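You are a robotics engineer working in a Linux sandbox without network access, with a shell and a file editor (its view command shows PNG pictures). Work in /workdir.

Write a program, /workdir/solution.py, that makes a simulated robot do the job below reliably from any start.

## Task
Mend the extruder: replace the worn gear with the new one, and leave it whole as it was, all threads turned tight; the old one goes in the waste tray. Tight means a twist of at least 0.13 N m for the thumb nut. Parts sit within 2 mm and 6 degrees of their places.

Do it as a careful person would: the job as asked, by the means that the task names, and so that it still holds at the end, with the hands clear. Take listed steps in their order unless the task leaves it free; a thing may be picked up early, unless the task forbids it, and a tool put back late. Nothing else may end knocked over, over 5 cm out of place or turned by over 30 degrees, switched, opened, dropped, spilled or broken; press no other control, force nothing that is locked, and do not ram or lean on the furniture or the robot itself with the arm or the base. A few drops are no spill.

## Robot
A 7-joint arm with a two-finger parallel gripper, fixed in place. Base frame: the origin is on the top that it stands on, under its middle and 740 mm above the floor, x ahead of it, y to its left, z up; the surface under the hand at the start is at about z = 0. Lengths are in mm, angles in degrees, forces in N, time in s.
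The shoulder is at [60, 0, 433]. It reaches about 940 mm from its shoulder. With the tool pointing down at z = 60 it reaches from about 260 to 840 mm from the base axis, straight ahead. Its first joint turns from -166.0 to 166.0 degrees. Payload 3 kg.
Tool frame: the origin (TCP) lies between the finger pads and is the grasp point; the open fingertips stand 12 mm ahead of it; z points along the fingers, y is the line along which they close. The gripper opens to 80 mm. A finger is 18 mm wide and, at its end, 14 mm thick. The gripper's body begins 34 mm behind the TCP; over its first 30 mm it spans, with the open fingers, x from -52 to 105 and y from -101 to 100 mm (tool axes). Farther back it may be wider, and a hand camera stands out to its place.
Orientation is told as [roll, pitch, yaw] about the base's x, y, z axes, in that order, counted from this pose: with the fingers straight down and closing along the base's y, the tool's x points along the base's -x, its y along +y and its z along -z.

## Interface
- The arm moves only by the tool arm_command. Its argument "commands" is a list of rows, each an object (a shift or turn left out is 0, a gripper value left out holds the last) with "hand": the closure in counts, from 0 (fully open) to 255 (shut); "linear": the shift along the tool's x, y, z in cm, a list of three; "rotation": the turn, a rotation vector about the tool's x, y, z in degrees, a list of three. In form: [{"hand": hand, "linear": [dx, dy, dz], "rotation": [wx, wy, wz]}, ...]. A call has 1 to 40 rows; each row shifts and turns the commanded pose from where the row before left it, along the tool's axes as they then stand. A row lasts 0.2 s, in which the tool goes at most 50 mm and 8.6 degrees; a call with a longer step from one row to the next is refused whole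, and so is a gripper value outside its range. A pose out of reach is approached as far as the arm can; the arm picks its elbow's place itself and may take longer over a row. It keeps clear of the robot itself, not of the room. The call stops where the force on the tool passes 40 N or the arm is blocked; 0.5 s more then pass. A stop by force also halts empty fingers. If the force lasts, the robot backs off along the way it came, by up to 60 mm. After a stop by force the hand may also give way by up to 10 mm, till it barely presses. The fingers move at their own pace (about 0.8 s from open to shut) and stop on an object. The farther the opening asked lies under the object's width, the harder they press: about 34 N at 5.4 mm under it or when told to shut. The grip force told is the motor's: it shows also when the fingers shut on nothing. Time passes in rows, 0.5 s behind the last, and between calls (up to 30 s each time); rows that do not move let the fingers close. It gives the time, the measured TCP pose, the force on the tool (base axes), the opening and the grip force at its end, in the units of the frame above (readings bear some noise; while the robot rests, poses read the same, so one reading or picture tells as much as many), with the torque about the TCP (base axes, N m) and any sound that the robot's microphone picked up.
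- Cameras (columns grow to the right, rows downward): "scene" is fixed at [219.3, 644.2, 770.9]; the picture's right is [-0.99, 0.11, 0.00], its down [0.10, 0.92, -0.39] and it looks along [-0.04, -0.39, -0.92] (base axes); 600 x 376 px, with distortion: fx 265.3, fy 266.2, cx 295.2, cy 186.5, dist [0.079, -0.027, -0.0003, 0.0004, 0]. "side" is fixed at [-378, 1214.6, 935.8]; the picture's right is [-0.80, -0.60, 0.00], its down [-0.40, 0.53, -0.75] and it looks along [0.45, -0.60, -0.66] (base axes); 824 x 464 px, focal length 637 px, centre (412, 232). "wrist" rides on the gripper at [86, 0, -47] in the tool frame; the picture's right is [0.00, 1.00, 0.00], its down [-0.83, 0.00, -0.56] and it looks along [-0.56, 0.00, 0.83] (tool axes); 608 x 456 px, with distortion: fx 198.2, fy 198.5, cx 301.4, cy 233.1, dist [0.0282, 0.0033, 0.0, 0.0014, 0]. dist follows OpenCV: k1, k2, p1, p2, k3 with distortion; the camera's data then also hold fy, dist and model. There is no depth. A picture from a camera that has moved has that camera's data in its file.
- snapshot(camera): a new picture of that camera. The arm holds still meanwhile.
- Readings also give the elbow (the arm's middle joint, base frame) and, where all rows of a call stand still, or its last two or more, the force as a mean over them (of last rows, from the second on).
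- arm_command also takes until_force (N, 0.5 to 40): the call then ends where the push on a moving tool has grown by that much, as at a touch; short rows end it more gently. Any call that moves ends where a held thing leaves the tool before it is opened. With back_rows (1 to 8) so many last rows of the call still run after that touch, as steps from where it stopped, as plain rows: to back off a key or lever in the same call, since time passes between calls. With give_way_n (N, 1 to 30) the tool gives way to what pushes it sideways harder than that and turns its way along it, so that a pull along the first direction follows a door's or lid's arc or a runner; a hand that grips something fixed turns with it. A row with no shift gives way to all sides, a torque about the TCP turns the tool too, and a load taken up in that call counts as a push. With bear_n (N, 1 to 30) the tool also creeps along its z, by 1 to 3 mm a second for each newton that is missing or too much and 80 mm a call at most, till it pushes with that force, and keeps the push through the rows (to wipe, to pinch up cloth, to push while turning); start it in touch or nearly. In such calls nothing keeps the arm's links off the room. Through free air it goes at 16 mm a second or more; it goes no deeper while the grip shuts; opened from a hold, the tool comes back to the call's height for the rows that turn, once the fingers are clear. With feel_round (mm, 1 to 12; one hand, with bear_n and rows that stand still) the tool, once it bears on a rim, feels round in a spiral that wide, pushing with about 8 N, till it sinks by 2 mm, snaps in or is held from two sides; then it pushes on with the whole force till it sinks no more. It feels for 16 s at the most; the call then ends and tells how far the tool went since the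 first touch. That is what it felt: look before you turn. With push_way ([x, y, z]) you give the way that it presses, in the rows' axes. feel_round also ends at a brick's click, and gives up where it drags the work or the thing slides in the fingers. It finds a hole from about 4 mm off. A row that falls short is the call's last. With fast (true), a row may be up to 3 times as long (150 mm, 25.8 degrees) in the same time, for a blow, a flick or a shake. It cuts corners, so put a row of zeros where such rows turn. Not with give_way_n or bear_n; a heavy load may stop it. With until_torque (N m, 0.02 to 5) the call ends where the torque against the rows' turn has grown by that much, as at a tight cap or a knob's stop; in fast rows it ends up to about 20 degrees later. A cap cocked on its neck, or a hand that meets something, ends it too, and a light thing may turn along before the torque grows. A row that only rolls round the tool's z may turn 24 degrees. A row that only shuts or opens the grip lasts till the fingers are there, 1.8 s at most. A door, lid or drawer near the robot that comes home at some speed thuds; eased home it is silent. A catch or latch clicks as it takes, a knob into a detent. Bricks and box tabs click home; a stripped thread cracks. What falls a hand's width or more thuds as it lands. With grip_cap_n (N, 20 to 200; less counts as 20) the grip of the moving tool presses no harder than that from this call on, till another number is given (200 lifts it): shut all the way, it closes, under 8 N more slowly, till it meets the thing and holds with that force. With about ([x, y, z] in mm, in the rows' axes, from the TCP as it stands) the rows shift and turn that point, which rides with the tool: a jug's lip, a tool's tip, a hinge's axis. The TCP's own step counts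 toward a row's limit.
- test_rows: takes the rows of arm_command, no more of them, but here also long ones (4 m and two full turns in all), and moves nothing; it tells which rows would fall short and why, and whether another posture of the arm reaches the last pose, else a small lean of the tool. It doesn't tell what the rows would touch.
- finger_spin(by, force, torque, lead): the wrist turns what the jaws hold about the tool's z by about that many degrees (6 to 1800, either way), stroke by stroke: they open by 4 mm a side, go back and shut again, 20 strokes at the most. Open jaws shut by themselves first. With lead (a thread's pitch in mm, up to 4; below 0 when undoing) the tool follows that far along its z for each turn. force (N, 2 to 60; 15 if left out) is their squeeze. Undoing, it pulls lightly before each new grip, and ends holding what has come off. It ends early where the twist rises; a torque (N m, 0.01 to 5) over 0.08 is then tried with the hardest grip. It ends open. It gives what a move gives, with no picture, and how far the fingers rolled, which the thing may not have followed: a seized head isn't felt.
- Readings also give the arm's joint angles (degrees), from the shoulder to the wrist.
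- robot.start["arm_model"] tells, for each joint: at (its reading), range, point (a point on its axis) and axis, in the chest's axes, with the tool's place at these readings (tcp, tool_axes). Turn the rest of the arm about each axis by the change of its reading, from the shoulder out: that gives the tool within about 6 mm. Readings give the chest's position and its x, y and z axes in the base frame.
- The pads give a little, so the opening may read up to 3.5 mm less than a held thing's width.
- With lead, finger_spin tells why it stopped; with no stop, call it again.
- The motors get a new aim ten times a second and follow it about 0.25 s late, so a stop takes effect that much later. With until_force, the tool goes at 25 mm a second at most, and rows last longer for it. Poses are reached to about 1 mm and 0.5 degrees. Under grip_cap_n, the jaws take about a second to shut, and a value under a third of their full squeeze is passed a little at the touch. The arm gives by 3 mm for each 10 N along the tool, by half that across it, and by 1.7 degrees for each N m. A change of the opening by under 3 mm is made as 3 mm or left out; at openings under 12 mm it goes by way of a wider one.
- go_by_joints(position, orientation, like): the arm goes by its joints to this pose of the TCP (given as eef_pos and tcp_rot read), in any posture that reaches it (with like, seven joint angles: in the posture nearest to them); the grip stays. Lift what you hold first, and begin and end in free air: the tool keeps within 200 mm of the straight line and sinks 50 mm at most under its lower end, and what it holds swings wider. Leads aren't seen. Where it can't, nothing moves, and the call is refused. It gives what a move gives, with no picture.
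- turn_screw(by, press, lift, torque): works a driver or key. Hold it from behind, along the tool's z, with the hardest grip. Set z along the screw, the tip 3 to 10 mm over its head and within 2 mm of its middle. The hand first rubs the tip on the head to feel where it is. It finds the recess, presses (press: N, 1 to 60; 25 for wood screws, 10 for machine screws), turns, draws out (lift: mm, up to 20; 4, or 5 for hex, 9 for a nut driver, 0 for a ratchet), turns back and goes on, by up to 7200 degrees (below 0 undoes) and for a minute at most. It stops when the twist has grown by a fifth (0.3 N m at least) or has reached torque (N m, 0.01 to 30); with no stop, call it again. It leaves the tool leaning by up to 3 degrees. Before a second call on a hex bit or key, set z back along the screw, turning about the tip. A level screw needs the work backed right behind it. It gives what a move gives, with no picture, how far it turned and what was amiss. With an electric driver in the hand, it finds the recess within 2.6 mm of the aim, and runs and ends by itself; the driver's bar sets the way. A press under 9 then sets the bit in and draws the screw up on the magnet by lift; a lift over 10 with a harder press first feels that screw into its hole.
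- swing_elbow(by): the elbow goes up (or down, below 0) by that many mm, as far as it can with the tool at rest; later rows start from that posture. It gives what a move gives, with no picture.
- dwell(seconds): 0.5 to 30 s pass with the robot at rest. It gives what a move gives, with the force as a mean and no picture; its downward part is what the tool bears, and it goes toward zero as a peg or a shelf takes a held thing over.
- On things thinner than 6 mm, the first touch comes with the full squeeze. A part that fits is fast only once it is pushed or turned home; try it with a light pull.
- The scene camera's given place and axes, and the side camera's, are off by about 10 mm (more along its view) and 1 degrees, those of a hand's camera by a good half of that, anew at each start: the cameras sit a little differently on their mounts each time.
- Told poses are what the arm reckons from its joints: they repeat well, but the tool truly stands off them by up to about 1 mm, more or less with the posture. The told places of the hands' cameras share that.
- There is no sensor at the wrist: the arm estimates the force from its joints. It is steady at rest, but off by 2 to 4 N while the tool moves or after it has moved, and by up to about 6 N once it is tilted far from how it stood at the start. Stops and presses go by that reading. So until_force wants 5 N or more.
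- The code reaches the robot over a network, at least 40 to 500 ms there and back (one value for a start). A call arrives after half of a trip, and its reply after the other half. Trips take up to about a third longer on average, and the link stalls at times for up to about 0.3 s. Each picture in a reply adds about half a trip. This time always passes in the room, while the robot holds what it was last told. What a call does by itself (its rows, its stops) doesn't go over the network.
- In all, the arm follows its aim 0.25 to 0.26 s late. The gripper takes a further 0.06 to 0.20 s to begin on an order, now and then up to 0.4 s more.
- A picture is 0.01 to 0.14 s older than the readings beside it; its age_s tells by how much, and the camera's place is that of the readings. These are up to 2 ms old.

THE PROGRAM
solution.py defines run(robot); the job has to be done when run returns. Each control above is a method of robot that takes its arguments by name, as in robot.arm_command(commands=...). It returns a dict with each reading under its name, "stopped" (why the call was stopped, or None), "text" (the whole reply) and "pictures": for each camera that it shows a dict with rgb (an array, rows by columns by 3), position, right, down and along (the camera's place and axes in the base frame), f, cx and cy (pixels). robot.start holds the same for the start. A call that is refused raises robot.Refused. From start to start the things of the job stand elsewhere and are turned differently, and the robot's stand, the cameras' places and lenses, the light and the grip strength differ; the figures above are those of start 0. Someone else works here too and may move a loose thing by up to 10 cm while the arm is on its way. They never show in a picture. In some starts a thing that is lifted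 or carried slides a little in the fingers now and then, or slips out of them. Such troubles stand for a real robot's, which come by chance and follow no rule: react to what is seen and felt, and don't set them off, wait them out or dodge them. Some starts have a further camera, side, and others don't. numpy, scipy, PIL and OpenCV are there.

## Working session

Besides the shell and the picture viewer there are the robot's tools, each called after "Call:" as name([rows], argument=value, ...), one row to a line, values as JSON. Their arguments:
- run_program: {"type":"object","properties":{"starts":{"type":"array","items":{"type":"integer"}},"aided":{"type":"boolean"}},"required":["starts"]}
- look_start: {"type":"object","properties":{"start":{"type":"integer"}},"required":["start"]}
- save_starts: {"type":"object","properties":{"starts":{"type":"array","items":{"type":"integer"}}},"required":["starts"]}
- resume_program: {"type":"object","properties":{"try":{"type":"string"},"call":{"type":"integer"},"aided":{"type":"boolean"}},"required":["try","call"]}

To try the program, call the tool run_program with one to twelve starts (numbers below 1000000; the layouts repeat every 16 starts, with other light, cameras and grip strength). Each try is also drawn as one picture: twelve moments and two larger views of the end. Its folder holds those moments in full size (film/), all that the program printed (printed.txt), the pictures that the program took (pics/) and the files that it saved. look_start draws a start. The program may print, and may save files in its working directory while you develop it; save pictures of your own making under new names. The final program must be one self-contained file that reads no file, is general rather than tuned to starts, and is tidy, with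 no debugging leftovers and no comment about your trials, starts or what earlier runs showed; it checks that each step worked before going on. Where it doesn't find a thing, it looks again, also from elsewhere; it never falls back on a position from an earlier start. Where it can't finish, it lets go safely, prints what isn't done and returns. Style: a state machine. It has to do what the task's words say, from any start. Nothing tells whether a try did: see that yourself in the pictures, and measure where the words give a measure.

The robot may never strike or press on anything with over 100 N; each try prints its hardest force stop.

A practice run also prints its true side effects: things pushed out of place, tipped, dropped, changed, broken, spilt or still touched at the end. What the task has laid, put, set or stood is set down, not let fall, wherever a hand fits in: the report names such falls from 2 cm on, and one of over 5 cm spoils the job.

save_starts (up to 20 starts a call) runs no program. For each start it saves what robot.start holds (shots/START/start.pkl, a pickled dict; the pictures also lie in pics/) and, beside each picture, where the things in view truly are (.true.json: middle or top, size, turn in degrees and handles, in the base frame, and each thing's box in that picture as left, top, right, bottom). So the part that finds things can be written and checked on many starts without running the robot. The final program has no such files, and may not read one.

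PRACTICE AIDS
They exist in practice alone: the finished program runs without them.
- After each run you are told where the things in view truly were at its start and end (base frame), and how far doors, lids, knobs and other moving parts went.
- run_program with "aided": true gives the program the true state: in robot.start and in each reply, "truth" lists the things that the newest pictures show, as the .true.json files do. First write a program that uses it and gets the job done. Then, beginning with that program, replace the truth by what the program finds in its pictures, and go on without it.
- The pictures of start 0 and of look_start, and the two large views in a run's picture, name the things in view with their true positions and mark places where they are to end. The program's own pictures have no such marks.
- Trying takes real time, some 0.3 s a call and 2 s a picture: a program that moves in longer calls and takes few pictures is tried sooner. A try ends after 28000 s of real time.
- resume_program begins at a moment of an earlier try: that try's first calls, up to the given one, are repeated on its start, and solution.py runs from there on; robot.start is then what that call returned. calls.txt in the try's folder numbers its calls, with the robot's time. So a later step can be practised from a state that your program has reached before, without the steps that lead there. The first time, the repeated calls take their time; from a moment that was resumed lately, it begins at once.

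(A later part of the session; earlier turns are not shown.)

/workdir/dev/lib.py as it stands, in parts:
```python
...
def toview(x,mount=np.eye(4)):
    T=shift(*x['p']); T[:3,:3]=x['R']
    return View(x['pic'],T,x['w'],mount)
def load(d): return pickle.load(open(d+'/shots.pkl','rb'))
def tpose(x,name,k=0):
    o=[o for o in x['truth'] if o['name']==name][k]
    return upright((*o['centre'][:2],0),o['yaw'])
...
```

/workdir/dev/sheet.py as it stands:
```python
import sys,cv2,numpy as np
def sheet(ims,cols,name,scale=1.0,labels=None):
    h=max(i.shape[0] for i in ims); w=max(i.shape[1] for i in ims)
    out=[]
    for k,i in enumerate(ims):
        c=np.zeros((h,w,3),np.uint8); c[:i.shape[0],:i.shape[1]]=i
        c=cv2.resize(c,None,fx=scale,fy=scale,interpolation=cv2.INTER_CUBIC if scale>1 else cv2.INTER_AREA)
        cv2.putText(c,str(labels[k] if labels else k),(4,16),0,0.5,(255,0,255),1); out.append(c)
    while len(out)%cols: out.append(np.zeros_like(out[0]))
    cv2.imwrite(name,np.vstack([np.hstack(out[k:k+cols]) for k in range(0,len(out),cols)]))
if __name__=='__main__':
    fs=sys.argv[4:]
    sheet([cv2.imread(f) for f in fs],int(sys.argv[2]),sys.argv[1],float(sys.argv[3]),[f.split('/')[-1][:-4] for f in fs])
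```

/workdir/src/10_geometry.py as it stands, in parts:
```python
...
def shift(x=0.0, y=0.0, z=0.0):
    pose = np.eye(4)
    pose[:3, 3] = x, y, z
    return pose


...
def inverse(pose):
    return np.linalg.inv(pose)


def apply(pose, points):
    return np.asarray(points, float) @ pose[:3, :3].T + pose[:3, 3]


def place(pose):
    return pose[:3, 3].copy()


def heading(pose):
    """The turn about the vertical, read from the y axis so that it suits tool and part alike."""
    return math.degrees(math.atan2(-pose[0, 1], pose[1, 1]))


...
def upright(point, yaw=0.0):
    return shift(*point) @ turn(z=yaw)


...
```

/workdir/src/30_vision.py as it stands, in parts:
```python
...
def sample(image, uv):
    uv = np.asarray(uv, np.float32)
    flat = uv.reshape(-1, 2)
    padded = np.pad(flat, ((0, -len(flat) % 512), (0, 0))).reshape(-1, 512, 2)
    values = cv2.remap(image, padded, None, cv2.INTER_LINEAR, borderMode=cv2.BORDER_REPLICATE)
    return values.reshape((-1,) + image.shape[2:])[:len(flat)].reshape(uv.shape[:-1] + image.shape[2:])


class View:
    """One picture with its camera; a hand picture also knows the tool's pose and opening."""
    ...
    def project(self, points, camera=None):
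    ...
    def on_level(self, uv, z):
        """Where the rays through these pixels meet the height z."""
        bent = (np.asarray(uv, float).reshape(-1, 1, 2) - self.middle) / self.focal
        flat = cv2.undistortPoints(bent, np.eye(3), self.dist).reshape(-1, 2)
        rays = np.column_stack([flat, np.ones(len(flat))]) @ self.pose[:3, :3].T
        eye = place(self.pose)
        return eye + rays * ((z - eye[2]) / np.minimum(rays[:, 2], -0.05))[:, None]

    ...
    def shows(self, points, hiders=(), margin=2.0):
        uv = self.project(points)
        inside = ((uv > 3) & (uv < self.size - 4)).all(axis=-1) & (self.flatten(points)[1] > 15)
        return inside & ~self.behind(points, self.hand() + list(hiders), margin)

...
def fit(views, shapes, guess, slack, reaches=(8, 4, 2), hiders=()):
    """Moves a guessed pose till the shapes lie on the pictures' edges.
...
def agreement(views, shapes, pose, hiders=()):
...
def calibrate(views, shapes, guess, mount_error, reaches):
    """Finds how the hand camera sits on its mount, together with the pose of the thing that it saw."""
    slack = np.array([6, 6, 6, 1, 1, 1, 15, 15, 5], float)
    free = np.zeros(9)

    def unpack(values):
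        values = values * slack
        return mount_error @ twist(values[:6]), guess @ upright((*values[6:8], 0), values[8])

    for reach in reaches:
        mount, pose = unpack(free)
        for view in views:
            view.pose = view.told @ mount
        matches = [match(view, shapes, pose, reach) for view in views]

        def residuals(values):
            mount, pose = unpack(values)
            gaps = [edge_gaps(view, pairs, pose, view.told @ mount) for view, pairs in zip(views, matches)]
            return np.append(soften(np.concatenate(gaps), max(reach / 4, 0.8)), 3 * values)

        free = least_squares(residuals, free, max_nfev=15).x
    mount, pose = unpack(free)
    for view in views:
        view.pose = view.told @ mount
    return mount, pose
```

```bash
cd /workdir; cat dev/e7.py dev/e8.py; cat shots/0/pics/*scene*.true.json | python3 -c "
import json,sys
for t in json.load(sys.stdin)['things']: print(t)"
```

```text
def run(robot):
    a = A(robot)
    a.cmd([{'linear':[0,0,0]}]); a.cp[2] = 86; a.cp[:2] = [234,543]
    a.go([234,543,88]); a.grip(45); a.go([234,543,150]); a.snap(see='new gear')
    a.go([11,562,150]); a.go([11,562,30], hand=52); a.go([11,562,13.8], step=2); a.grip(0); a.snap(see='gear cover')
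    a.go([11,562,150]); a.go([234,525,150]); a.go([234,525,124]); a.snap(see='gear cover')
    for z in (120,116,112,108,104,101,98,96):
        a.go([234,525,z], step=1, until_force=8)
        if a.last['stopped']: break
    a.snap(see='gear cover')
    if a.p[2] > 102: return
    a.grip(52); a.go([234,525,150]); a.snap(see='gear cover')
    a.go([100,670,150]); a.go([100,670,30], hand=40); a.go([100,670,14], step=2); a.grip(0); a.snap(see='thumb nut')
    a.go([100,670,150]); a.go([234,591,150]); a.go([234,591,126]); a.snap(see='thumb nut')
    a.go([234,591,108], step=1, until_force=6); a.snap(see='thumb nut')
    for i in range(5):
        a.call('finger_spin', by=1800, lead=1.0, force=30, torque=0.2); a.snap(see='thumb nut')
        if a.last['stopped']: break
        a.go([234,591,a.p[2]],[0,0,a.last['tcp_rot'][2]])
def run(robot):
    a = A(robot)
    a.go([232.3,591.2,108.5],[0,0,136.7]); a.grip(0)
    for i in range(22):
        a.cmd([{'rotation':[0,0,2]}], tag=f'+{2*i+2}')
        if i%4==3: a.snap(see='thumb nut')
        if abs(a.last['torque'][2])>0.8: break
    r=a.snap(see='geared extruder')
    a.grip(36); a.go(a.p+[0,0,40]); a.go(a.cp,[0,0,90]); a.sync()
    a.go([100,600,150]); a.go([100,600,30], hand=42); a.go([100,600,14], step=2); a.grip(0); a.snap(see='feed knob')
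    a.go([100,600,150]); a.go([233.3,509.2,150]); a.go([233.3,509.2,126]); a.snap(see='feed knob')
    for z in (122,118,116,114,112,111,110,109,108,107,106,105,104,103,102):
        a.go([233.3,509.2,z], step=1)
        if a.last['wrist_force'][2]>25: break
    a.snap(see='feed knob')
{'name': 'new gear', 'centre': [220.0, 251.0, 11.0], 'size': [51.0, 51.0, 22.0], 'yaw': 8.0, 'tilt': 0, 'foot_top_z': [0.0, 22.0], 'box': [274, 164, 290, 179]}
{'name': 'gear cover', 'centre': [234.0, 525.0, 91.0], 'size': [156.0, 36.0, 9.0], 'yaw': -90.0, 'tilt': 0, 'foot_top_z': [87.0, 96.0], 'box': [275, 221, 293, 285]}
{'name': 'thumb nut', 'centre': [234.0, 591.0, 102.0], 'size': [22.0, 22.0, 14.0], 'yaw': -90.0, 'tilt': 0, 'foot_top_z': [95.0, 109.0], 'box': [281, 274, 290, 284]}
{'name': 'thumb nut', 'centre': [234.0, 459.0, 102.0], 'size': [22.0, 22.0, 14.0], 'yaw': -90.0, 'tilt': 0, 'foot_top_z': [95.0, 109.0], 'box': [277, 221, 286, 230]}
{'name': 'feed knob', 'centre': [234.0, 509.0, 105.0], 'size': [26.0, 26.0, 17.0], 'yaw': -90.0, 'tilt': 0, 'foot_top_z': [96.0, 113.0], 'box': [278, 239, 288, 250]}
{'name': 'worn gear', 'centre': [234.0, 543.0, 75.0], 'size': [51.0, 51.0, 22.0], 'yaw': -82.0, 'tilt': 0, 'foot_top_z': [64.0, 86.0], 'box': [275, 254, 293, 266]}
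{'name': 'scrap', 'top': [264.0, 775.0, 4.0], 'size': [114.0, 94.0], 'yaw': -90.0}
{'name': 'geared extruder', 'centre': [229.0, 525.0, 53.0], 'size': [220.0, 130.0, 106.0], 'yaw': -90.0, 'tilt': 0, 'foot_top_z': [0.0, 107.0], 'box': [261, 218, 311, 302]}
```

```bash
cd /workdir; python3 - <<'E'
import sys; sys.path.insert(0,'dev')
from lib import *
for d in ('006','007','008'):
    S=load(f'runs/{d}_start0')
    print(d,[(k,x['cam'],tuple(np.round(x['p']).astype(int).tolist()),round(x['w'])) for k,x in enumerate(S)])
E
```

```text
006 [(0, 'wrist', (234, 459, 120), 21), (1, 'wrist', (234, 459, 150), 21), (2, 'wrist', (234, 459, 150), 21), (3, 'wrist', (100, 450, 60), 50), (4, 'wrist', (275, 525, 140), 50), (5, 'wrist', (236, 525, 131), 50), (6, 'wrist', (235, 524, 100), 50), (7, 'wrist', (234, 524, 101), 35), (8, 'wrist', (235, 525, 130), 35), (9, 'wrist', (11, 561, 14), 35), (10, 'wrist', (10, 559, 150), 50), (11, 'wrist', (284, 529, 125), 50), (12, 'wrist', (224, 528, 126), 50), (13, 'wrist', (235, 542, 125), 50), (14, 'wrist', (234, 582, 125), 50)]
007 [(0, 'wrist', (234, 543, 92), 45), (1, 'wrist', (234, 543, 88), 25), (2, 'wrist', (234, 543, 121), 25), (3, 'wrist', (264, 775, 149), 45), (4, 'wrist', (220, 290, 89), 45), (5, 'wrist', (220, 251, 59), 45), (6, 'wrist', (220, 251, 25), 25), (7, 'wrist', (234, 543, 125), 25), (8, 'wrist', (234, 544, 89), 25)]
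008 [(0, 'wrist', (234, 543, 149), 45), (1, 'wrist', (11, 562, 12), 35), (2, 'wrist', (234, 526, 123), 35), (3, 'wrist', (234, 526, 99), 35), (4, 'wrist', (233, 525, 148), 52), (5, 'wrist', (99, 670, 12), 21), (6, 'wrist', (232, 591, 124), 21), (7, 'wrist', (233, 591, 114), 21), (8, 'wrist', (232, 591, 111), 34), (9, 'wrist', (233, 591, 109), 34), (10, 'wrist', (232, 592, 108), 33)]
```

```bash
cd /workdir; python3 - <<'E'
import sys; sys.path.insert(0,'dev')
from lib import *
A=load('runs/006_start0');B=load('runs/007_start0');C=load('runs/008_start0')
ims=[x['pic']['rgb'][110:400,130:480,::-1] for x in (A[2],A[12],B[5],B[7],C[0],C[2],C[4],C[6],B[3])]
sheet(ims,3,'v/a.png',1.3)
E
```

```text
(no output)
```

View /workdir/v/a.png

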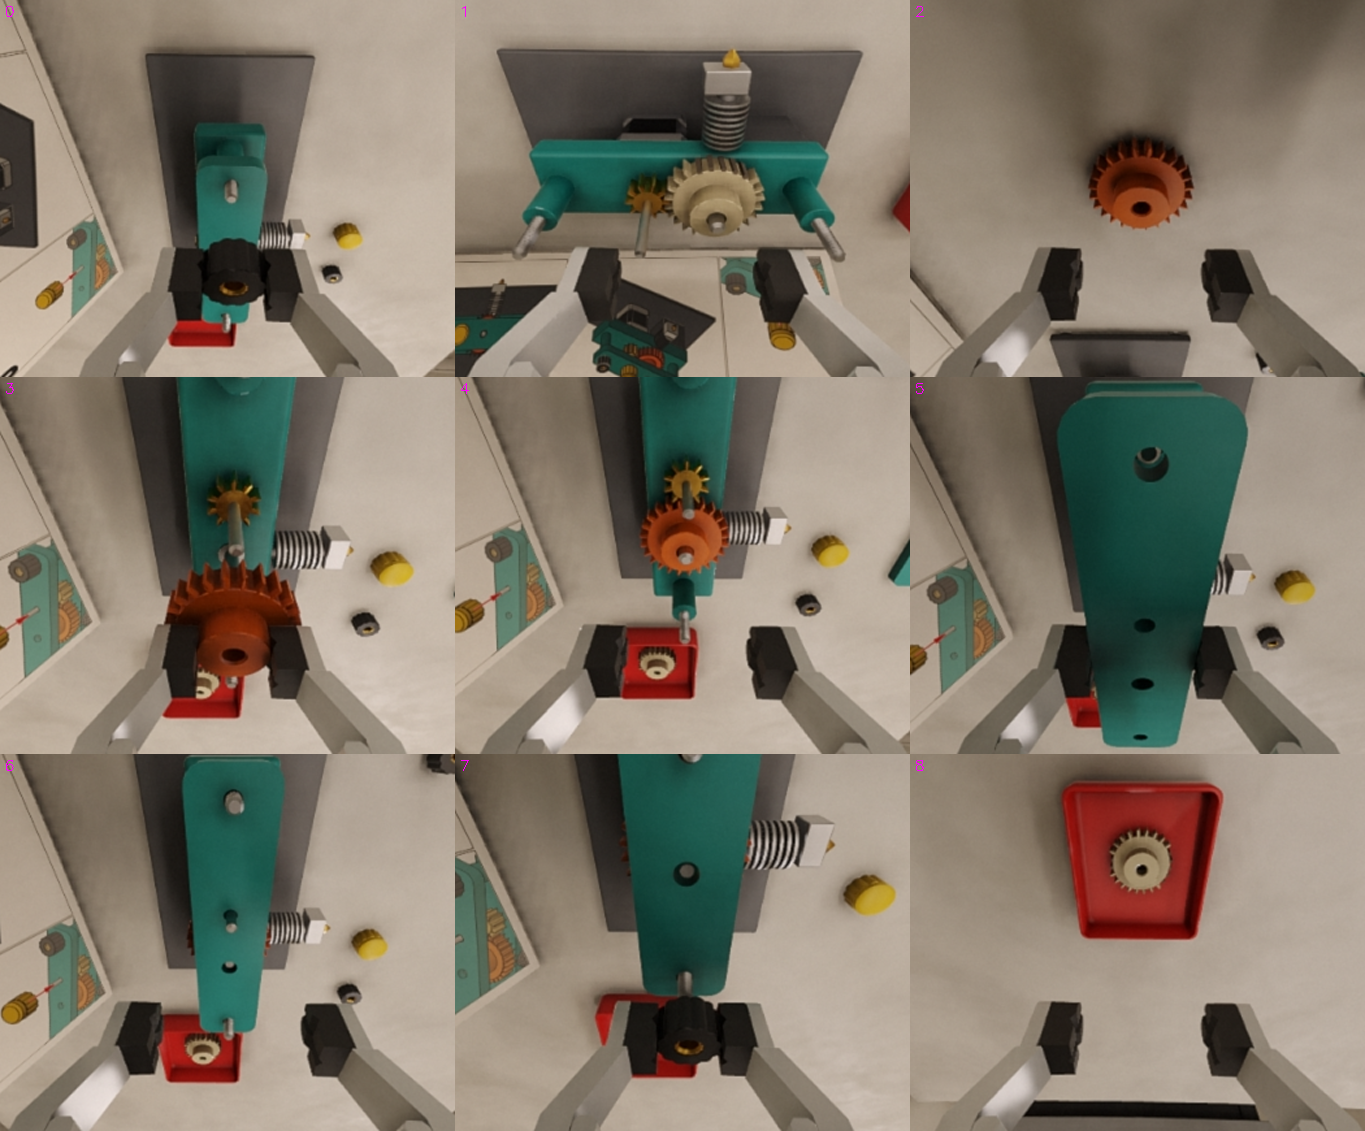

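```bash
cd /workdir; cat > dev/t4.py <<'E'
from lib import *
import sys
for d in sorted(glob.glob('/workdir/runs/010_*')):
    S={x['tag']:x for x in load(d)}; t0=time.time()
    E0=tpose(S['over'],'gear cover')
    v=toview(S['over'])
    res=[]
    for back in (-36,-24,-12,0,12,24):
        v.pose=v.told@shift(z=back)
        E,a=fit([v],WHOLE,E0,(15,15,0,0,0,5),(12,6,3,2))
        res.append(round(a,2))
    v=toview(S['over'])
    E,a=fit([v],WHOLE,E0,(15,15,20,0,0,5),(12,6,3,2))
    print(d[-8:],res,place(E)-place(E0),round(a,2),place(pickle.load(open('dev/cal010.pkl','rb'))[d][0]))
E
python3 dev/t4.py
```

```text
0_start0 [0.28, 0.4, 0.61, 0.74, 0.64, 0.42] [1.86 4.95 0.92] 0.73 [-4.    1.83  1.14]
0_start1 [0.26, 0.29, 0.31, 0.51, 0.77, 0.56] [-9.7   5.61  8.06] 0.77 [-0.81  1.18 10.92]
_start11 [0.22, 0.27, 0.41, 0.62, 0.84, 0.64] [ 1.81 -3.    8.23] 0.84 [ 2.58 -6.17  5.19]
_start12 [0.25, 0.28, 0.41, 0.67, 0.78, 0.47] [-2.17  2.85  6.84] 0.76 [1.53 2.9  8.83]
_start13 [0.31, 0.47, 0.65, 0.87, 0.6, 0.41] [ 0.73  3.8  -1.5 ] 0.85 [-1.83 -0.58 -2.42]
_start15 [0.21, 0.24, 0.41, 0.64, 0.74, 0.53] [-5.45  3.53  6.99] 0.74 [-6.1   0.35  7.91]
0_start2 [0.29, 0.4, 0.73, 0.78, 0.5, 0.37] [ 2.95 -4.98 -4.37] 0.85 [ 4.23  0.31 -5.65]
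0_start3 [0.64, 0.86, 0.68, 0.42, 0.32, 0.26] [ 23.48  -2.49 -18.84] 0.87 [ -2.75  10.39 -15.7 ]
0_start4 [0.29, 0.36, 0.54, 0.79, 0.72, 0.46] [2.77 4.03 3.04] 0.83 [-1.86 -1.51  1.41]
0_start5 [0.27, 0.37, 0.67, 0.79, 0.56, 0.42] [ 4.04  6.43 -2.86] 0.74 [-3.4   4.16 -1.51]
0_start6 [0.21, 0.28, 0.44, 0.49, 0.76, 0.61] [-0.54 -3.67 11.13] 0.74 [ 3.2  -1.06 11.57]
0_start8 [0.25, 0.33, 0.44, 0.83, 0.71, 0.38] [ 6.85 -4.12  2.72] 0.84 [ 2.63 -6.3  -1.04]
```

```bash
cd /workdir; sed -i 's/slack = np.array(\[6, 6, 6, 1, 1, 1, 15, 15, 5\], float)/slack = np.array([8, 8, 30, 1, 1, 1, 30, 30, 8], float)/' src/30_vision.py; cat > dev/t1.py <<'E'
from lib import *
out={}
for d in sorted(glob.glob('/workdir/runs/010_*')):
    S={x['tag']:x for x in load(d)}; t0=time.time()
    M=WHOLE; E0=tpose(S['over'],'gear cover'); E=E0; mount=np.eye(4); V=[]
    for t in ('over','c0','c1','c2','c3','c4','c5','c6'):
        V.append(toview(S[t],mount))
        if t in('over','c0','c1','c2'): mount,E=calibrate(V,M,E,mount,(14,7,3))
    mount,E=calibrate(V[1:],M,E,mount,(5,3,2))
    rv=Rotation.from_matrix(mount[:3,:3]).as_rotvec(degrees=True)
    print(d[-8:],place(mount),rv,'E',place(E)[:2]-place(E0)[:2],round(heading(E)-heading(E0),2),[round(agreement([v],M,E),2) for v in V[1:]],round(time.time()-t0,1),
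      np.abs([place(fit([v],M,E,(5,5,5,0,0,2),(3,2))[0])-place(E) for v in V[1:]]).max(axis=0))
    out[d]=(mount,E)
pickle.dump(out,open('/workdir/dev/cal010.pkl','wb'))
E
python3 dev/t1.py
```

```text
0_start0 [-4.06  1.94  0.97] [ 0.52  0.14 -0.65] E [0.02 0.26] 0.11 [0.87, 0.87, 0.83, 0.74, 0.71, 0.91, 0.83] 0.7 [0.14 0.16 0.24]
0_start1 [-0.63  1.71 11.06] [-0.69  0.69  0.03] E [ 1.12 -0.1 ] 0.06 [0.85, 0.93, 0.82, 0.79, 0.85, 0.96, 0.79] 0.6 [0.31 0.28 0.38]
_start11 [ 2.54 -5.97  5.06] [-0.17  0.08 -0.05] E [0.37 0.27] 0.01 [0.85, 0.87, 0.87, 0.72, 0.69, 0.91, 0.85] 0.6 [0.25 0.25 0.39]
_start12 [1.21 3.   8.65] [ 0.1  -0.1  -0.88] E [ 1.8  -2.06] -0.1 [0.86, 0.86, 0.73, 0.71, 0.77, 0.8, 0.78] 0.5 [0.17 0.24 0.32]
_start13 [-2.22 -0.58 -2.73] [-0.31 -0.02 -0.39] E [-0.17  0.5 ] -0.11 [0.86, 0.87, 0.82, 0.7, 0.76, 0.89, 0.85] 0.5 [0.19 0.09 0.33]
_start15 [-6.31  0.54  7.89] [0.04 0.32 0.44] E [-1.01  0.22] -0.01 [0.85, 0.87, 0.8, 0.71, 0.7, 0.86, 0.76] 0.6 [0.13 0.15 0.27]
0_start2 [ 3.89  0.19 -5.99] [0.01 0.07 0.03] E [-0.54 -0.26] 0.0 [0.85, 0.89, 0.84, 0.74, 0.73, 0.88, 0.81] 0.6 [0.16 0.21 0.22]
0_start3 [ -0.44  -6.75 -27.06] [0.39 0.35 0.78] E [-0.51  0.2 ] 0.06 [0.86, 0.84, 0.85, 0.73, 0.75, 0.83, 0.83] 0.6 [0.32 0.34 0.72]
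0_start4 [-2.38 -1.24  1.4 ] [ 0.5  -0.46  0.49] E [-0.12 -0.11] 0.06 [0.86, 0.83, 0.77, 0.73, 0.68, 0.85, 0.77] 0.5 [0.15 0.13 0.34]
0_start5 [-3.73  3.91 -1.93] [-0.17 -0.6   0.17] E [ 1.14 -0.63] -0.16 [0.84, 0.85, 0.79, 0.72, 0.7, 0.87, 0.8] 0.6 [0.14 0.12 0.29]
0_start6 [ 2.81 -0.84 11.43] [0.72 0.07 0.04] E [ 0.73 -0.4 ] 0.07 [0.86, 0.86, 0.76, 0.7, 0.66, 0.85, 0.75] 0.5 [0.13 0.16 0.25]
0_start8 [ 2.81 -6.44 -1.3 ] [-0.06  0.3  -0.2 ] E [0.46 0.22] 0.24 [0.88, 0.93, 0.88, 0.8, 0.79, 0.91, 0.8] 0.6 [0.23 0.44 0.47]
```

```bash
cd /workdir; cat > dev/t5.py <<'E'
from lib import *
def ortho(v,z,x0,x1,y0,y1,res=2.):
    X,Y=np.meshgrid(np.arange(x0,x1,res),np.arange(y1,y0,-res))
    P=np.stack([X,Y,np.full_like(X,z)],-1)
    im=np.clip(sample(v.rgb,v.project(P))*170,0,255).astype(np.uint8)[...,::-1].copy()
    im[~v.shows(P)]=0
    return im
ims=[]
for s in range(16):
    st=pickle.load(open(f'shots/{s}/start.pkl','rb'))
    print(s,st['chest position'],end=';')
    v=View(st['pictures']['scene'])
    im=ortho(v,100,-300,400,-300,400,2.5)
    for k in range(-200,400,100):
        for j in range(-200,400,100): cv2.circle(im,(int((k+300)/2.5),int((400-j)/2.5)),2,(0,0,255) if k==j==0 else (0,255,0),-1)
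    ims.append(im)
sheet(ims,4,'v/a.png')
E
python3 dev/t5.py
```

```text
0 [0.2, 0.0, 433.1];1 [-0.1, 0.0, 433.0];2 [0.1, -0.1, 432.9];3 [-0.2, -0.0, 433.0];4 [0.0, -0.0, 432.8];5 [-0.2, 0.1, 433.1];6 [-0.1, 0.1, 432.9];7 [0.2, 0.1, 432.9];8 [-0.1, 0.0, 433.0];9 [0.0, 0.2, 433.0];10 [0.1, 0.2, 432.9];11 [-0.1, -0.2, 433.1];12 [0.2, -0.1, 433.0];13 [0.1, -0.0, 433.0];14 [-0.1, 0.1, 433.0];15 [0.1, 0.1, 433.1];
```

View /workdir/v/a.png

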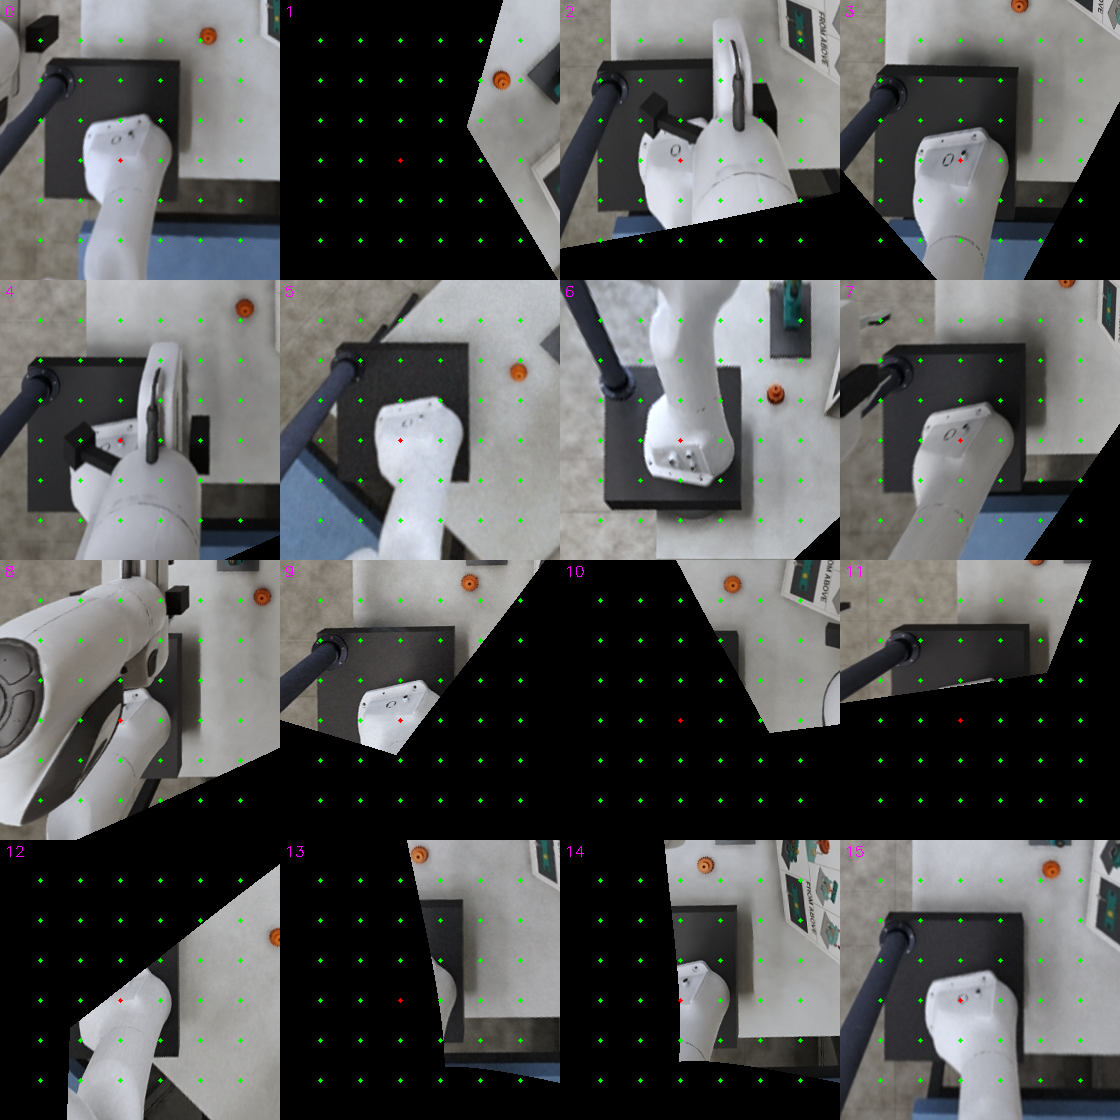

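```bash
cd /workdir; python3 - <<'E'
import sys; sys.path.insert(0,'dev')
from lib import *
ims=[]
for s in (6,5,1):
    S={x['tag']:x for x in load(f'runs/010_start{s}')}
    for t in ('over','c3','gear'): ims.append(S[t]['pic']['rgb'][...,::-1])
sheet(ims,3,'v/a.png',0.72)
st=pickle.load(open(f'shots/6/start.pkl','rb')); print(st['arm_model'])
E
```

```text
{'at': [72.13, 1.65, 1.25, 127.02, -0.06, 51.32, 73.39], 'range': [[-164.0, 164.0], [-99.0, 99.0], [-164.0, 164.0], [6.0, 174.0], [-164.0, 164.0], [-33.0, 179.0], [-209.0, 119.0]], 'point': [[60.0, 0.0, 0.0], [60.0, 0.0, 0.0], [62.8, 8.7, 315.9], [86.4, 87.7, 313.5], [186.8, 424.4, 138.0], [186.8, 424.4, 138.0], [212.0, 508.7, 31.0]], 'axis': [[0.0, 0.0, 1.0], [-0.9517, 0.3069, 0.0], [0.0088, 0.0274, 0.9996], [-0.9582, 0.2861, 0.0006], [0.223, 0.7482, -0.6249], [-0.9584, 0.2855, -0.0002], [0.0002, 0.0, -1.0]], 'slides': [False, False, False, False, False, False, False], 'tcp': [212.0, 508.7, -69.0], 'tool_axes': [[-1.0, -0.0004, -0.0002], [-0.0005, 1.0, 0.0], [0.0002, 0.0, -1.0]]}
```

View /workdir/v/a.png

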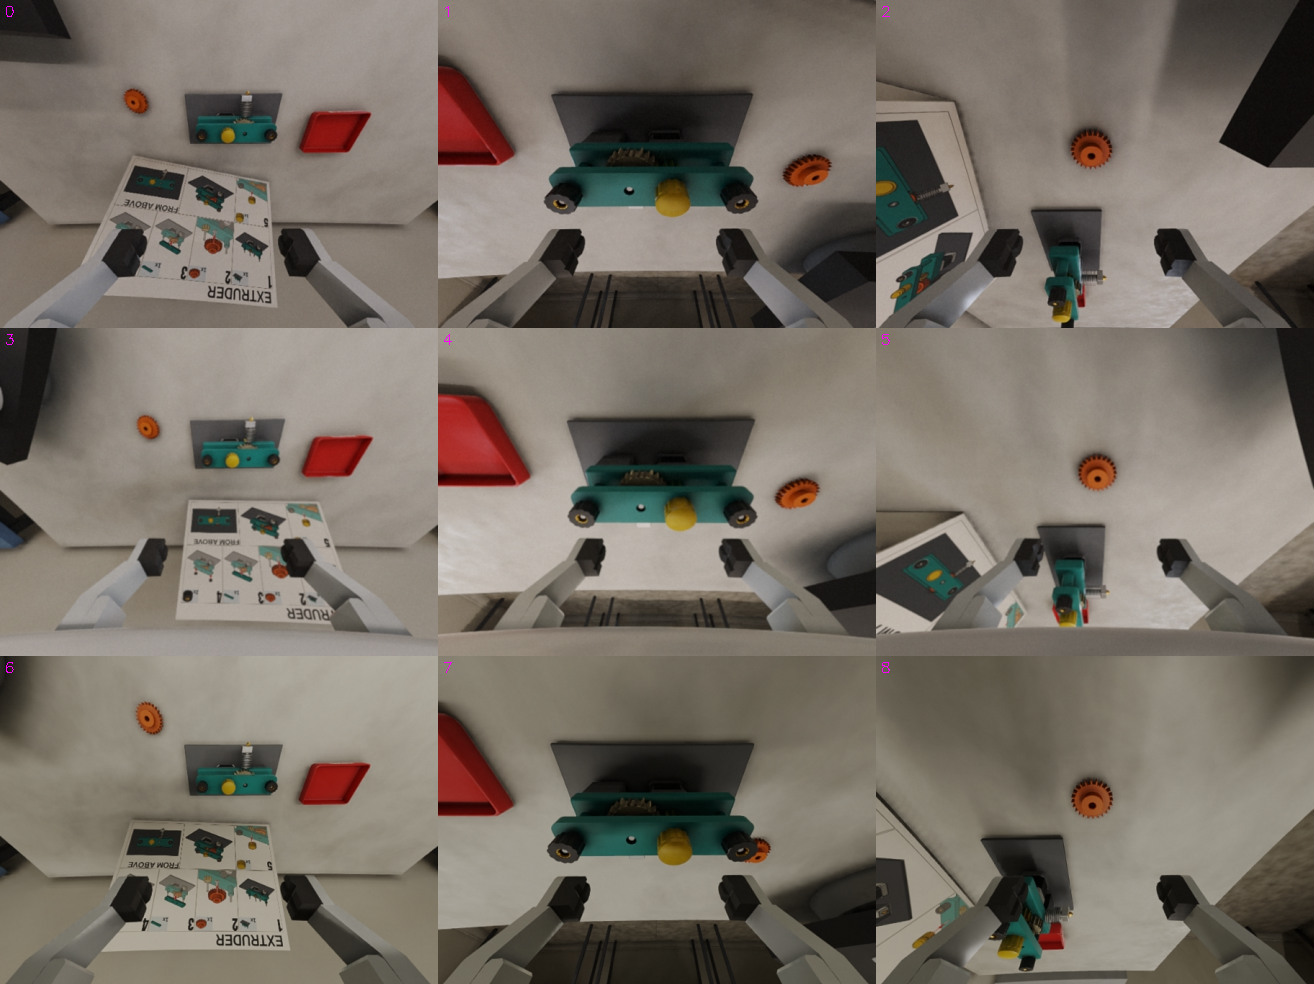

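```bash
cd /workdir; python3 - <<'E'
import sys; sys.path.insert(0,'dev')
from lib import *
cal=pickle.load(open('dev/cal010.pkl','rb'))
d='/workdir/runs/010_start6'; S={x['tag']:x for x in load(d)}
vo=toview(S['over'],cal[d][0]); vg=toview(S['gear'],cal[d][0])
for z in (50,60,70,80,90,100):
    print(z,vg.on_level(np.array([[343,142],[392,166]])/.72,z)[:,:2].ravel(),vo.on_level(np.array([[70,38],[62,22]])/.72,z)[:,:2].ravel())
def ortho(v,z,x0,x1,y0,y1,res=2.):
    X,Y=np.meshgrid(np.arange(x0,x1,res),np.arange(y1,y0,-res))
    P=np.stack([X,Y,np.full_like(X,z)],-1)
    im=np.clip(sample(v.rgb,v.project(P))*200,0,255).astype(np.uint8)[...,::-1].copy()
    im[~v.shows(P)]=(80,0,0)
    return im
ims=[];lab=[]
for d in sorted(cal):
    S={x['tag']:x for x in load(d)}
    im=ortho(toview(S['over'],cal[d][0]),100,-300,400,-300,400,2.5)
    for k in range(-200,400,100):
        for j in range(-200,400,100): cv2.circle(im,(int((k+300)/2.5),int((400-j)/2.5)),2,(0,0,255) if k==j==0 else (0,255,0),-1)
    ims.append(im);lab.append(d[-7:])
sheet(ims,4,'v/a.png',1,lab)
E
```

```text
50 [130.38 223.6   75.37 248.35] [144.93 200.9  127.69 200.07]
60 [139.66 219.24  89.33 241.88] [146.19 208.35 129.5  207.55]
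70 [148.94 214.88 103.29 235.41] [147.45 215.81 131.3  215.02]
80 [158.22 210.52 117.25 228.94] [148.71 223.26 133.1  222.5 ]
90 [167.51 206.15 131.21 222.48] [149.97 230.71 134.9  229.98]
100 [176.79 201.79 145.17 216.01] [151.23 238.16 136.7  237.45]
```

View /workdir/v/a.png

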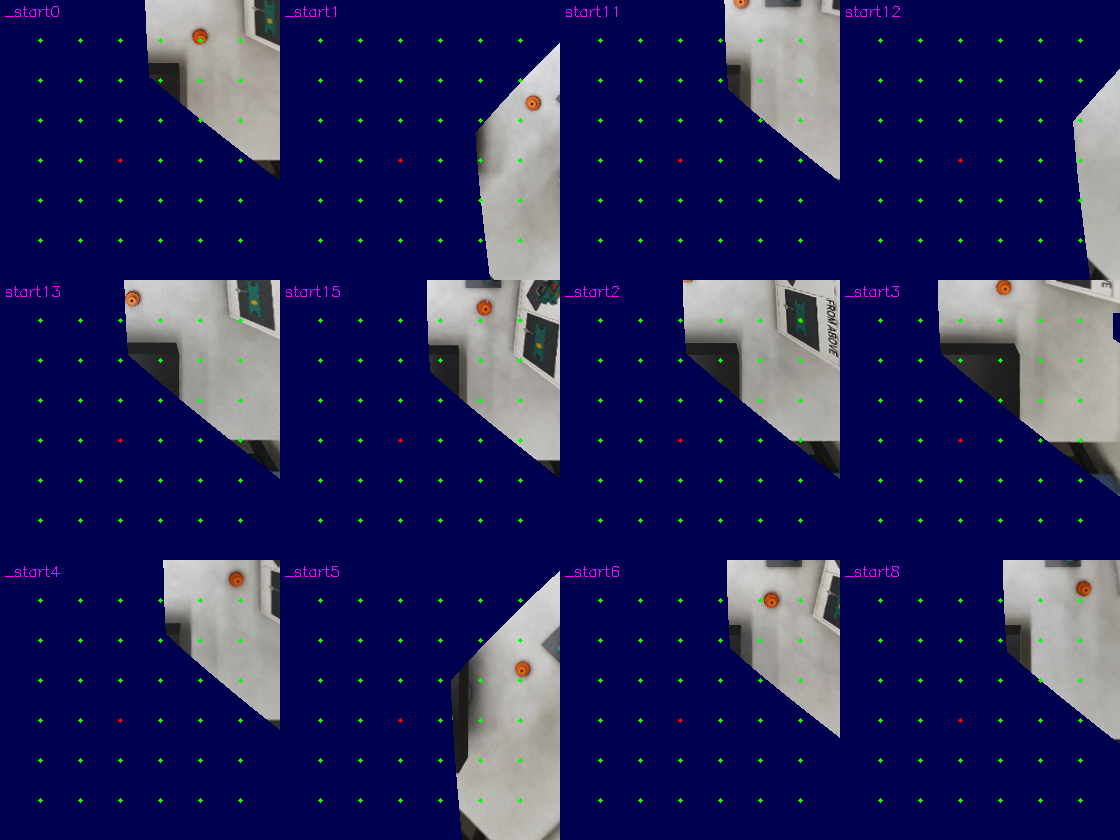

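```bash
cd /workdir; python3 - <<'E'
import sys; sys.path.insert(0,'dev')
from lib import *
cal=pickle.load(open('dev/cal010.pkl','rb'))
acc=[]
for d in sorted(cal):
    S={x['tag']:x for x in load(d)}
    o=[o for o in S['over']['truth'] if o['name'] not in('new gear','gear cover','thumb nut','feed knob','worn gear','scrap','geared extruder')]
    if d.endswith('t0'): print(o)
    o=o[0]
    L=upright((*o['centre'][:2],0),o['yaw'])@shift(0,-96.5,0)
    E=cal[d][1]; rel=inverse(E)@L
    print(d[-7:],place(rel)[:2],round(heading(rel),1),end=' | ')
    v=toview(S['over'],cal[d][0])
    U,V=np.meshgrid(np.arange(-230,230,.5),np.arange(320,-20,-.5))
    P=apply(L,np.stack([U,V*math.sin(math.radians(27)),V*math.cos(math.radians(27))],-1))
    im=sample(v.rgb,v.project(P)); im[~v.shows(P)]=np.nan
    acc.append(im)
im=np.nanmedian(np.array(acc),axis=0); im=np.clip(np.nan_to_num(im)*190,0,255).astype(np.uint8)[...,::-1].copy()
for u in range(-200,201,50):
    for w in range(0,301,50): cv2.circle(im,(2*(u+230),2*(320-w)),2,(255,0,0),-1)
cv2.imwrite('v/a.png',im)
E
```

```text
[{'name': 'leaflet', 'centre': [463.0, 469.0, 133.0], 'size': [420.0, 193.0, 265.0], 'yaw': -88.0, 'tilt': 0, 'foot_top_z': [0.0, 265.0]}, {'name': 'waste tray', 'centre': [264.0, 775.0, 13.0], 'size': [120.0, 100.0, 25.0], 'yaw': -90.0, 'tilt': 0, 'foot_top_z': [0.0, 25.0]}]
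_start0 [ 59.87 132.42] 1.9 | _start1 [ 84.21 146.63] -3.1 | start11 [-84.13 145.51] -5.0 | start12 [ 36.79 134.17] -11.9 | start13 [ 66.63 139.17] 5.1 | start15 [125.11 122.06] -6.0 | _start2 [114.79 105.17] 3.0 | _start3 [-47.01 150.12] -2.1 | _start4 [118.71 124.5 ] 0.9 | _start5 [-68.27 172.19] -0.8 | _start6 [ 71.42 144.55] -14.1 | _start8 [ 11.36 166.93] 7.8 | 
```

View /workdir/v/a.png

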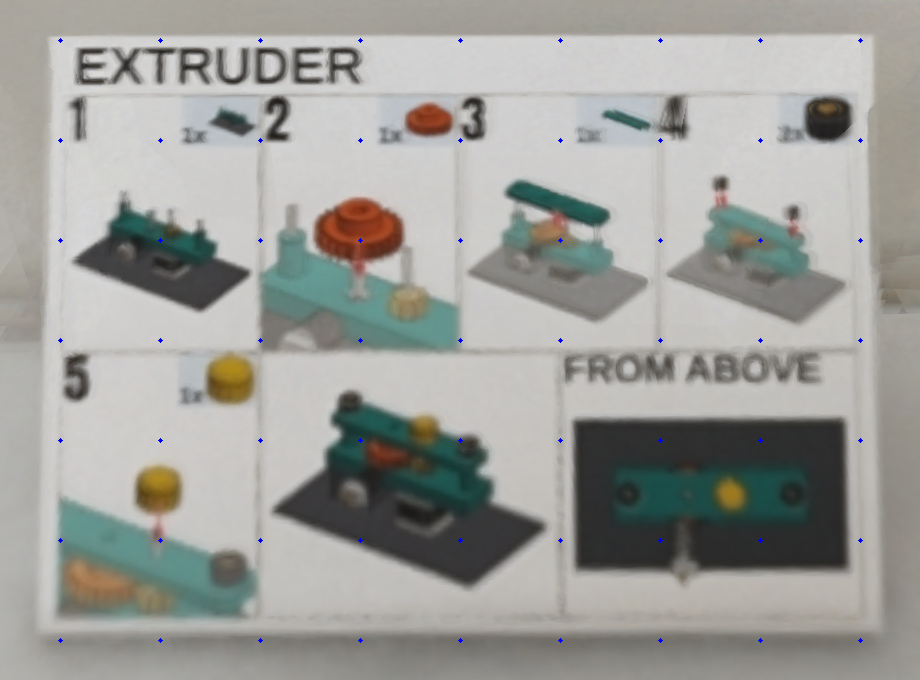

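```bash
cd /workdir; python3 - <<'E'
import sys; sys.path.insert(0,'dev')
from lib import *
cal=pickle.load(open('dev/cal010.pkl','rb'))
M=cal['/workdir/runs/010_start0'][0]
A=load('runs/006_start0');B=load('runs/007_start0');C=load('runs/008_start0')
def orth(v,pose,z,h=32,res=.16):
    X,Y=np.meshgrid(np.arange(-h,h,res),np.arange(h,-h,-res))
    P=apply(pose,np.stack([X,Y,np.full_like(X,z)],-1))
    im=np.clip(sample(v.rgb,v.project(P))*230,0,255).astype(np.uint8)[...,::-1].copy()
    c=int(h/res)
    for r in (4,13,21,25.5):
        for a in range(0,360,15): cv2.circle(im,(int(c+r/res*math.cos(math.radians(a))),int(c-r/res*math.sin(math.radians(a)))),1,(0,255,0),-1)
    return im
def tp(x,n):
    o=[o for o in x['truth'] if o['name']==n][0]; return upright(np.array(o['centre'])-[0,0,11],o['yaw'])
ims=[]
for x,n in ((B[5],'new gear'),(B[7],'new gear'),(A[12],'worn gear')):
    v=toview(x,M); ims+= [orth(v,tp(x,n),11),orth(v,tp(x,n),22)]
sheet(ims[0::2]+ims[1::2],3,'v/a.png')
E
```

```text
(no output)
```

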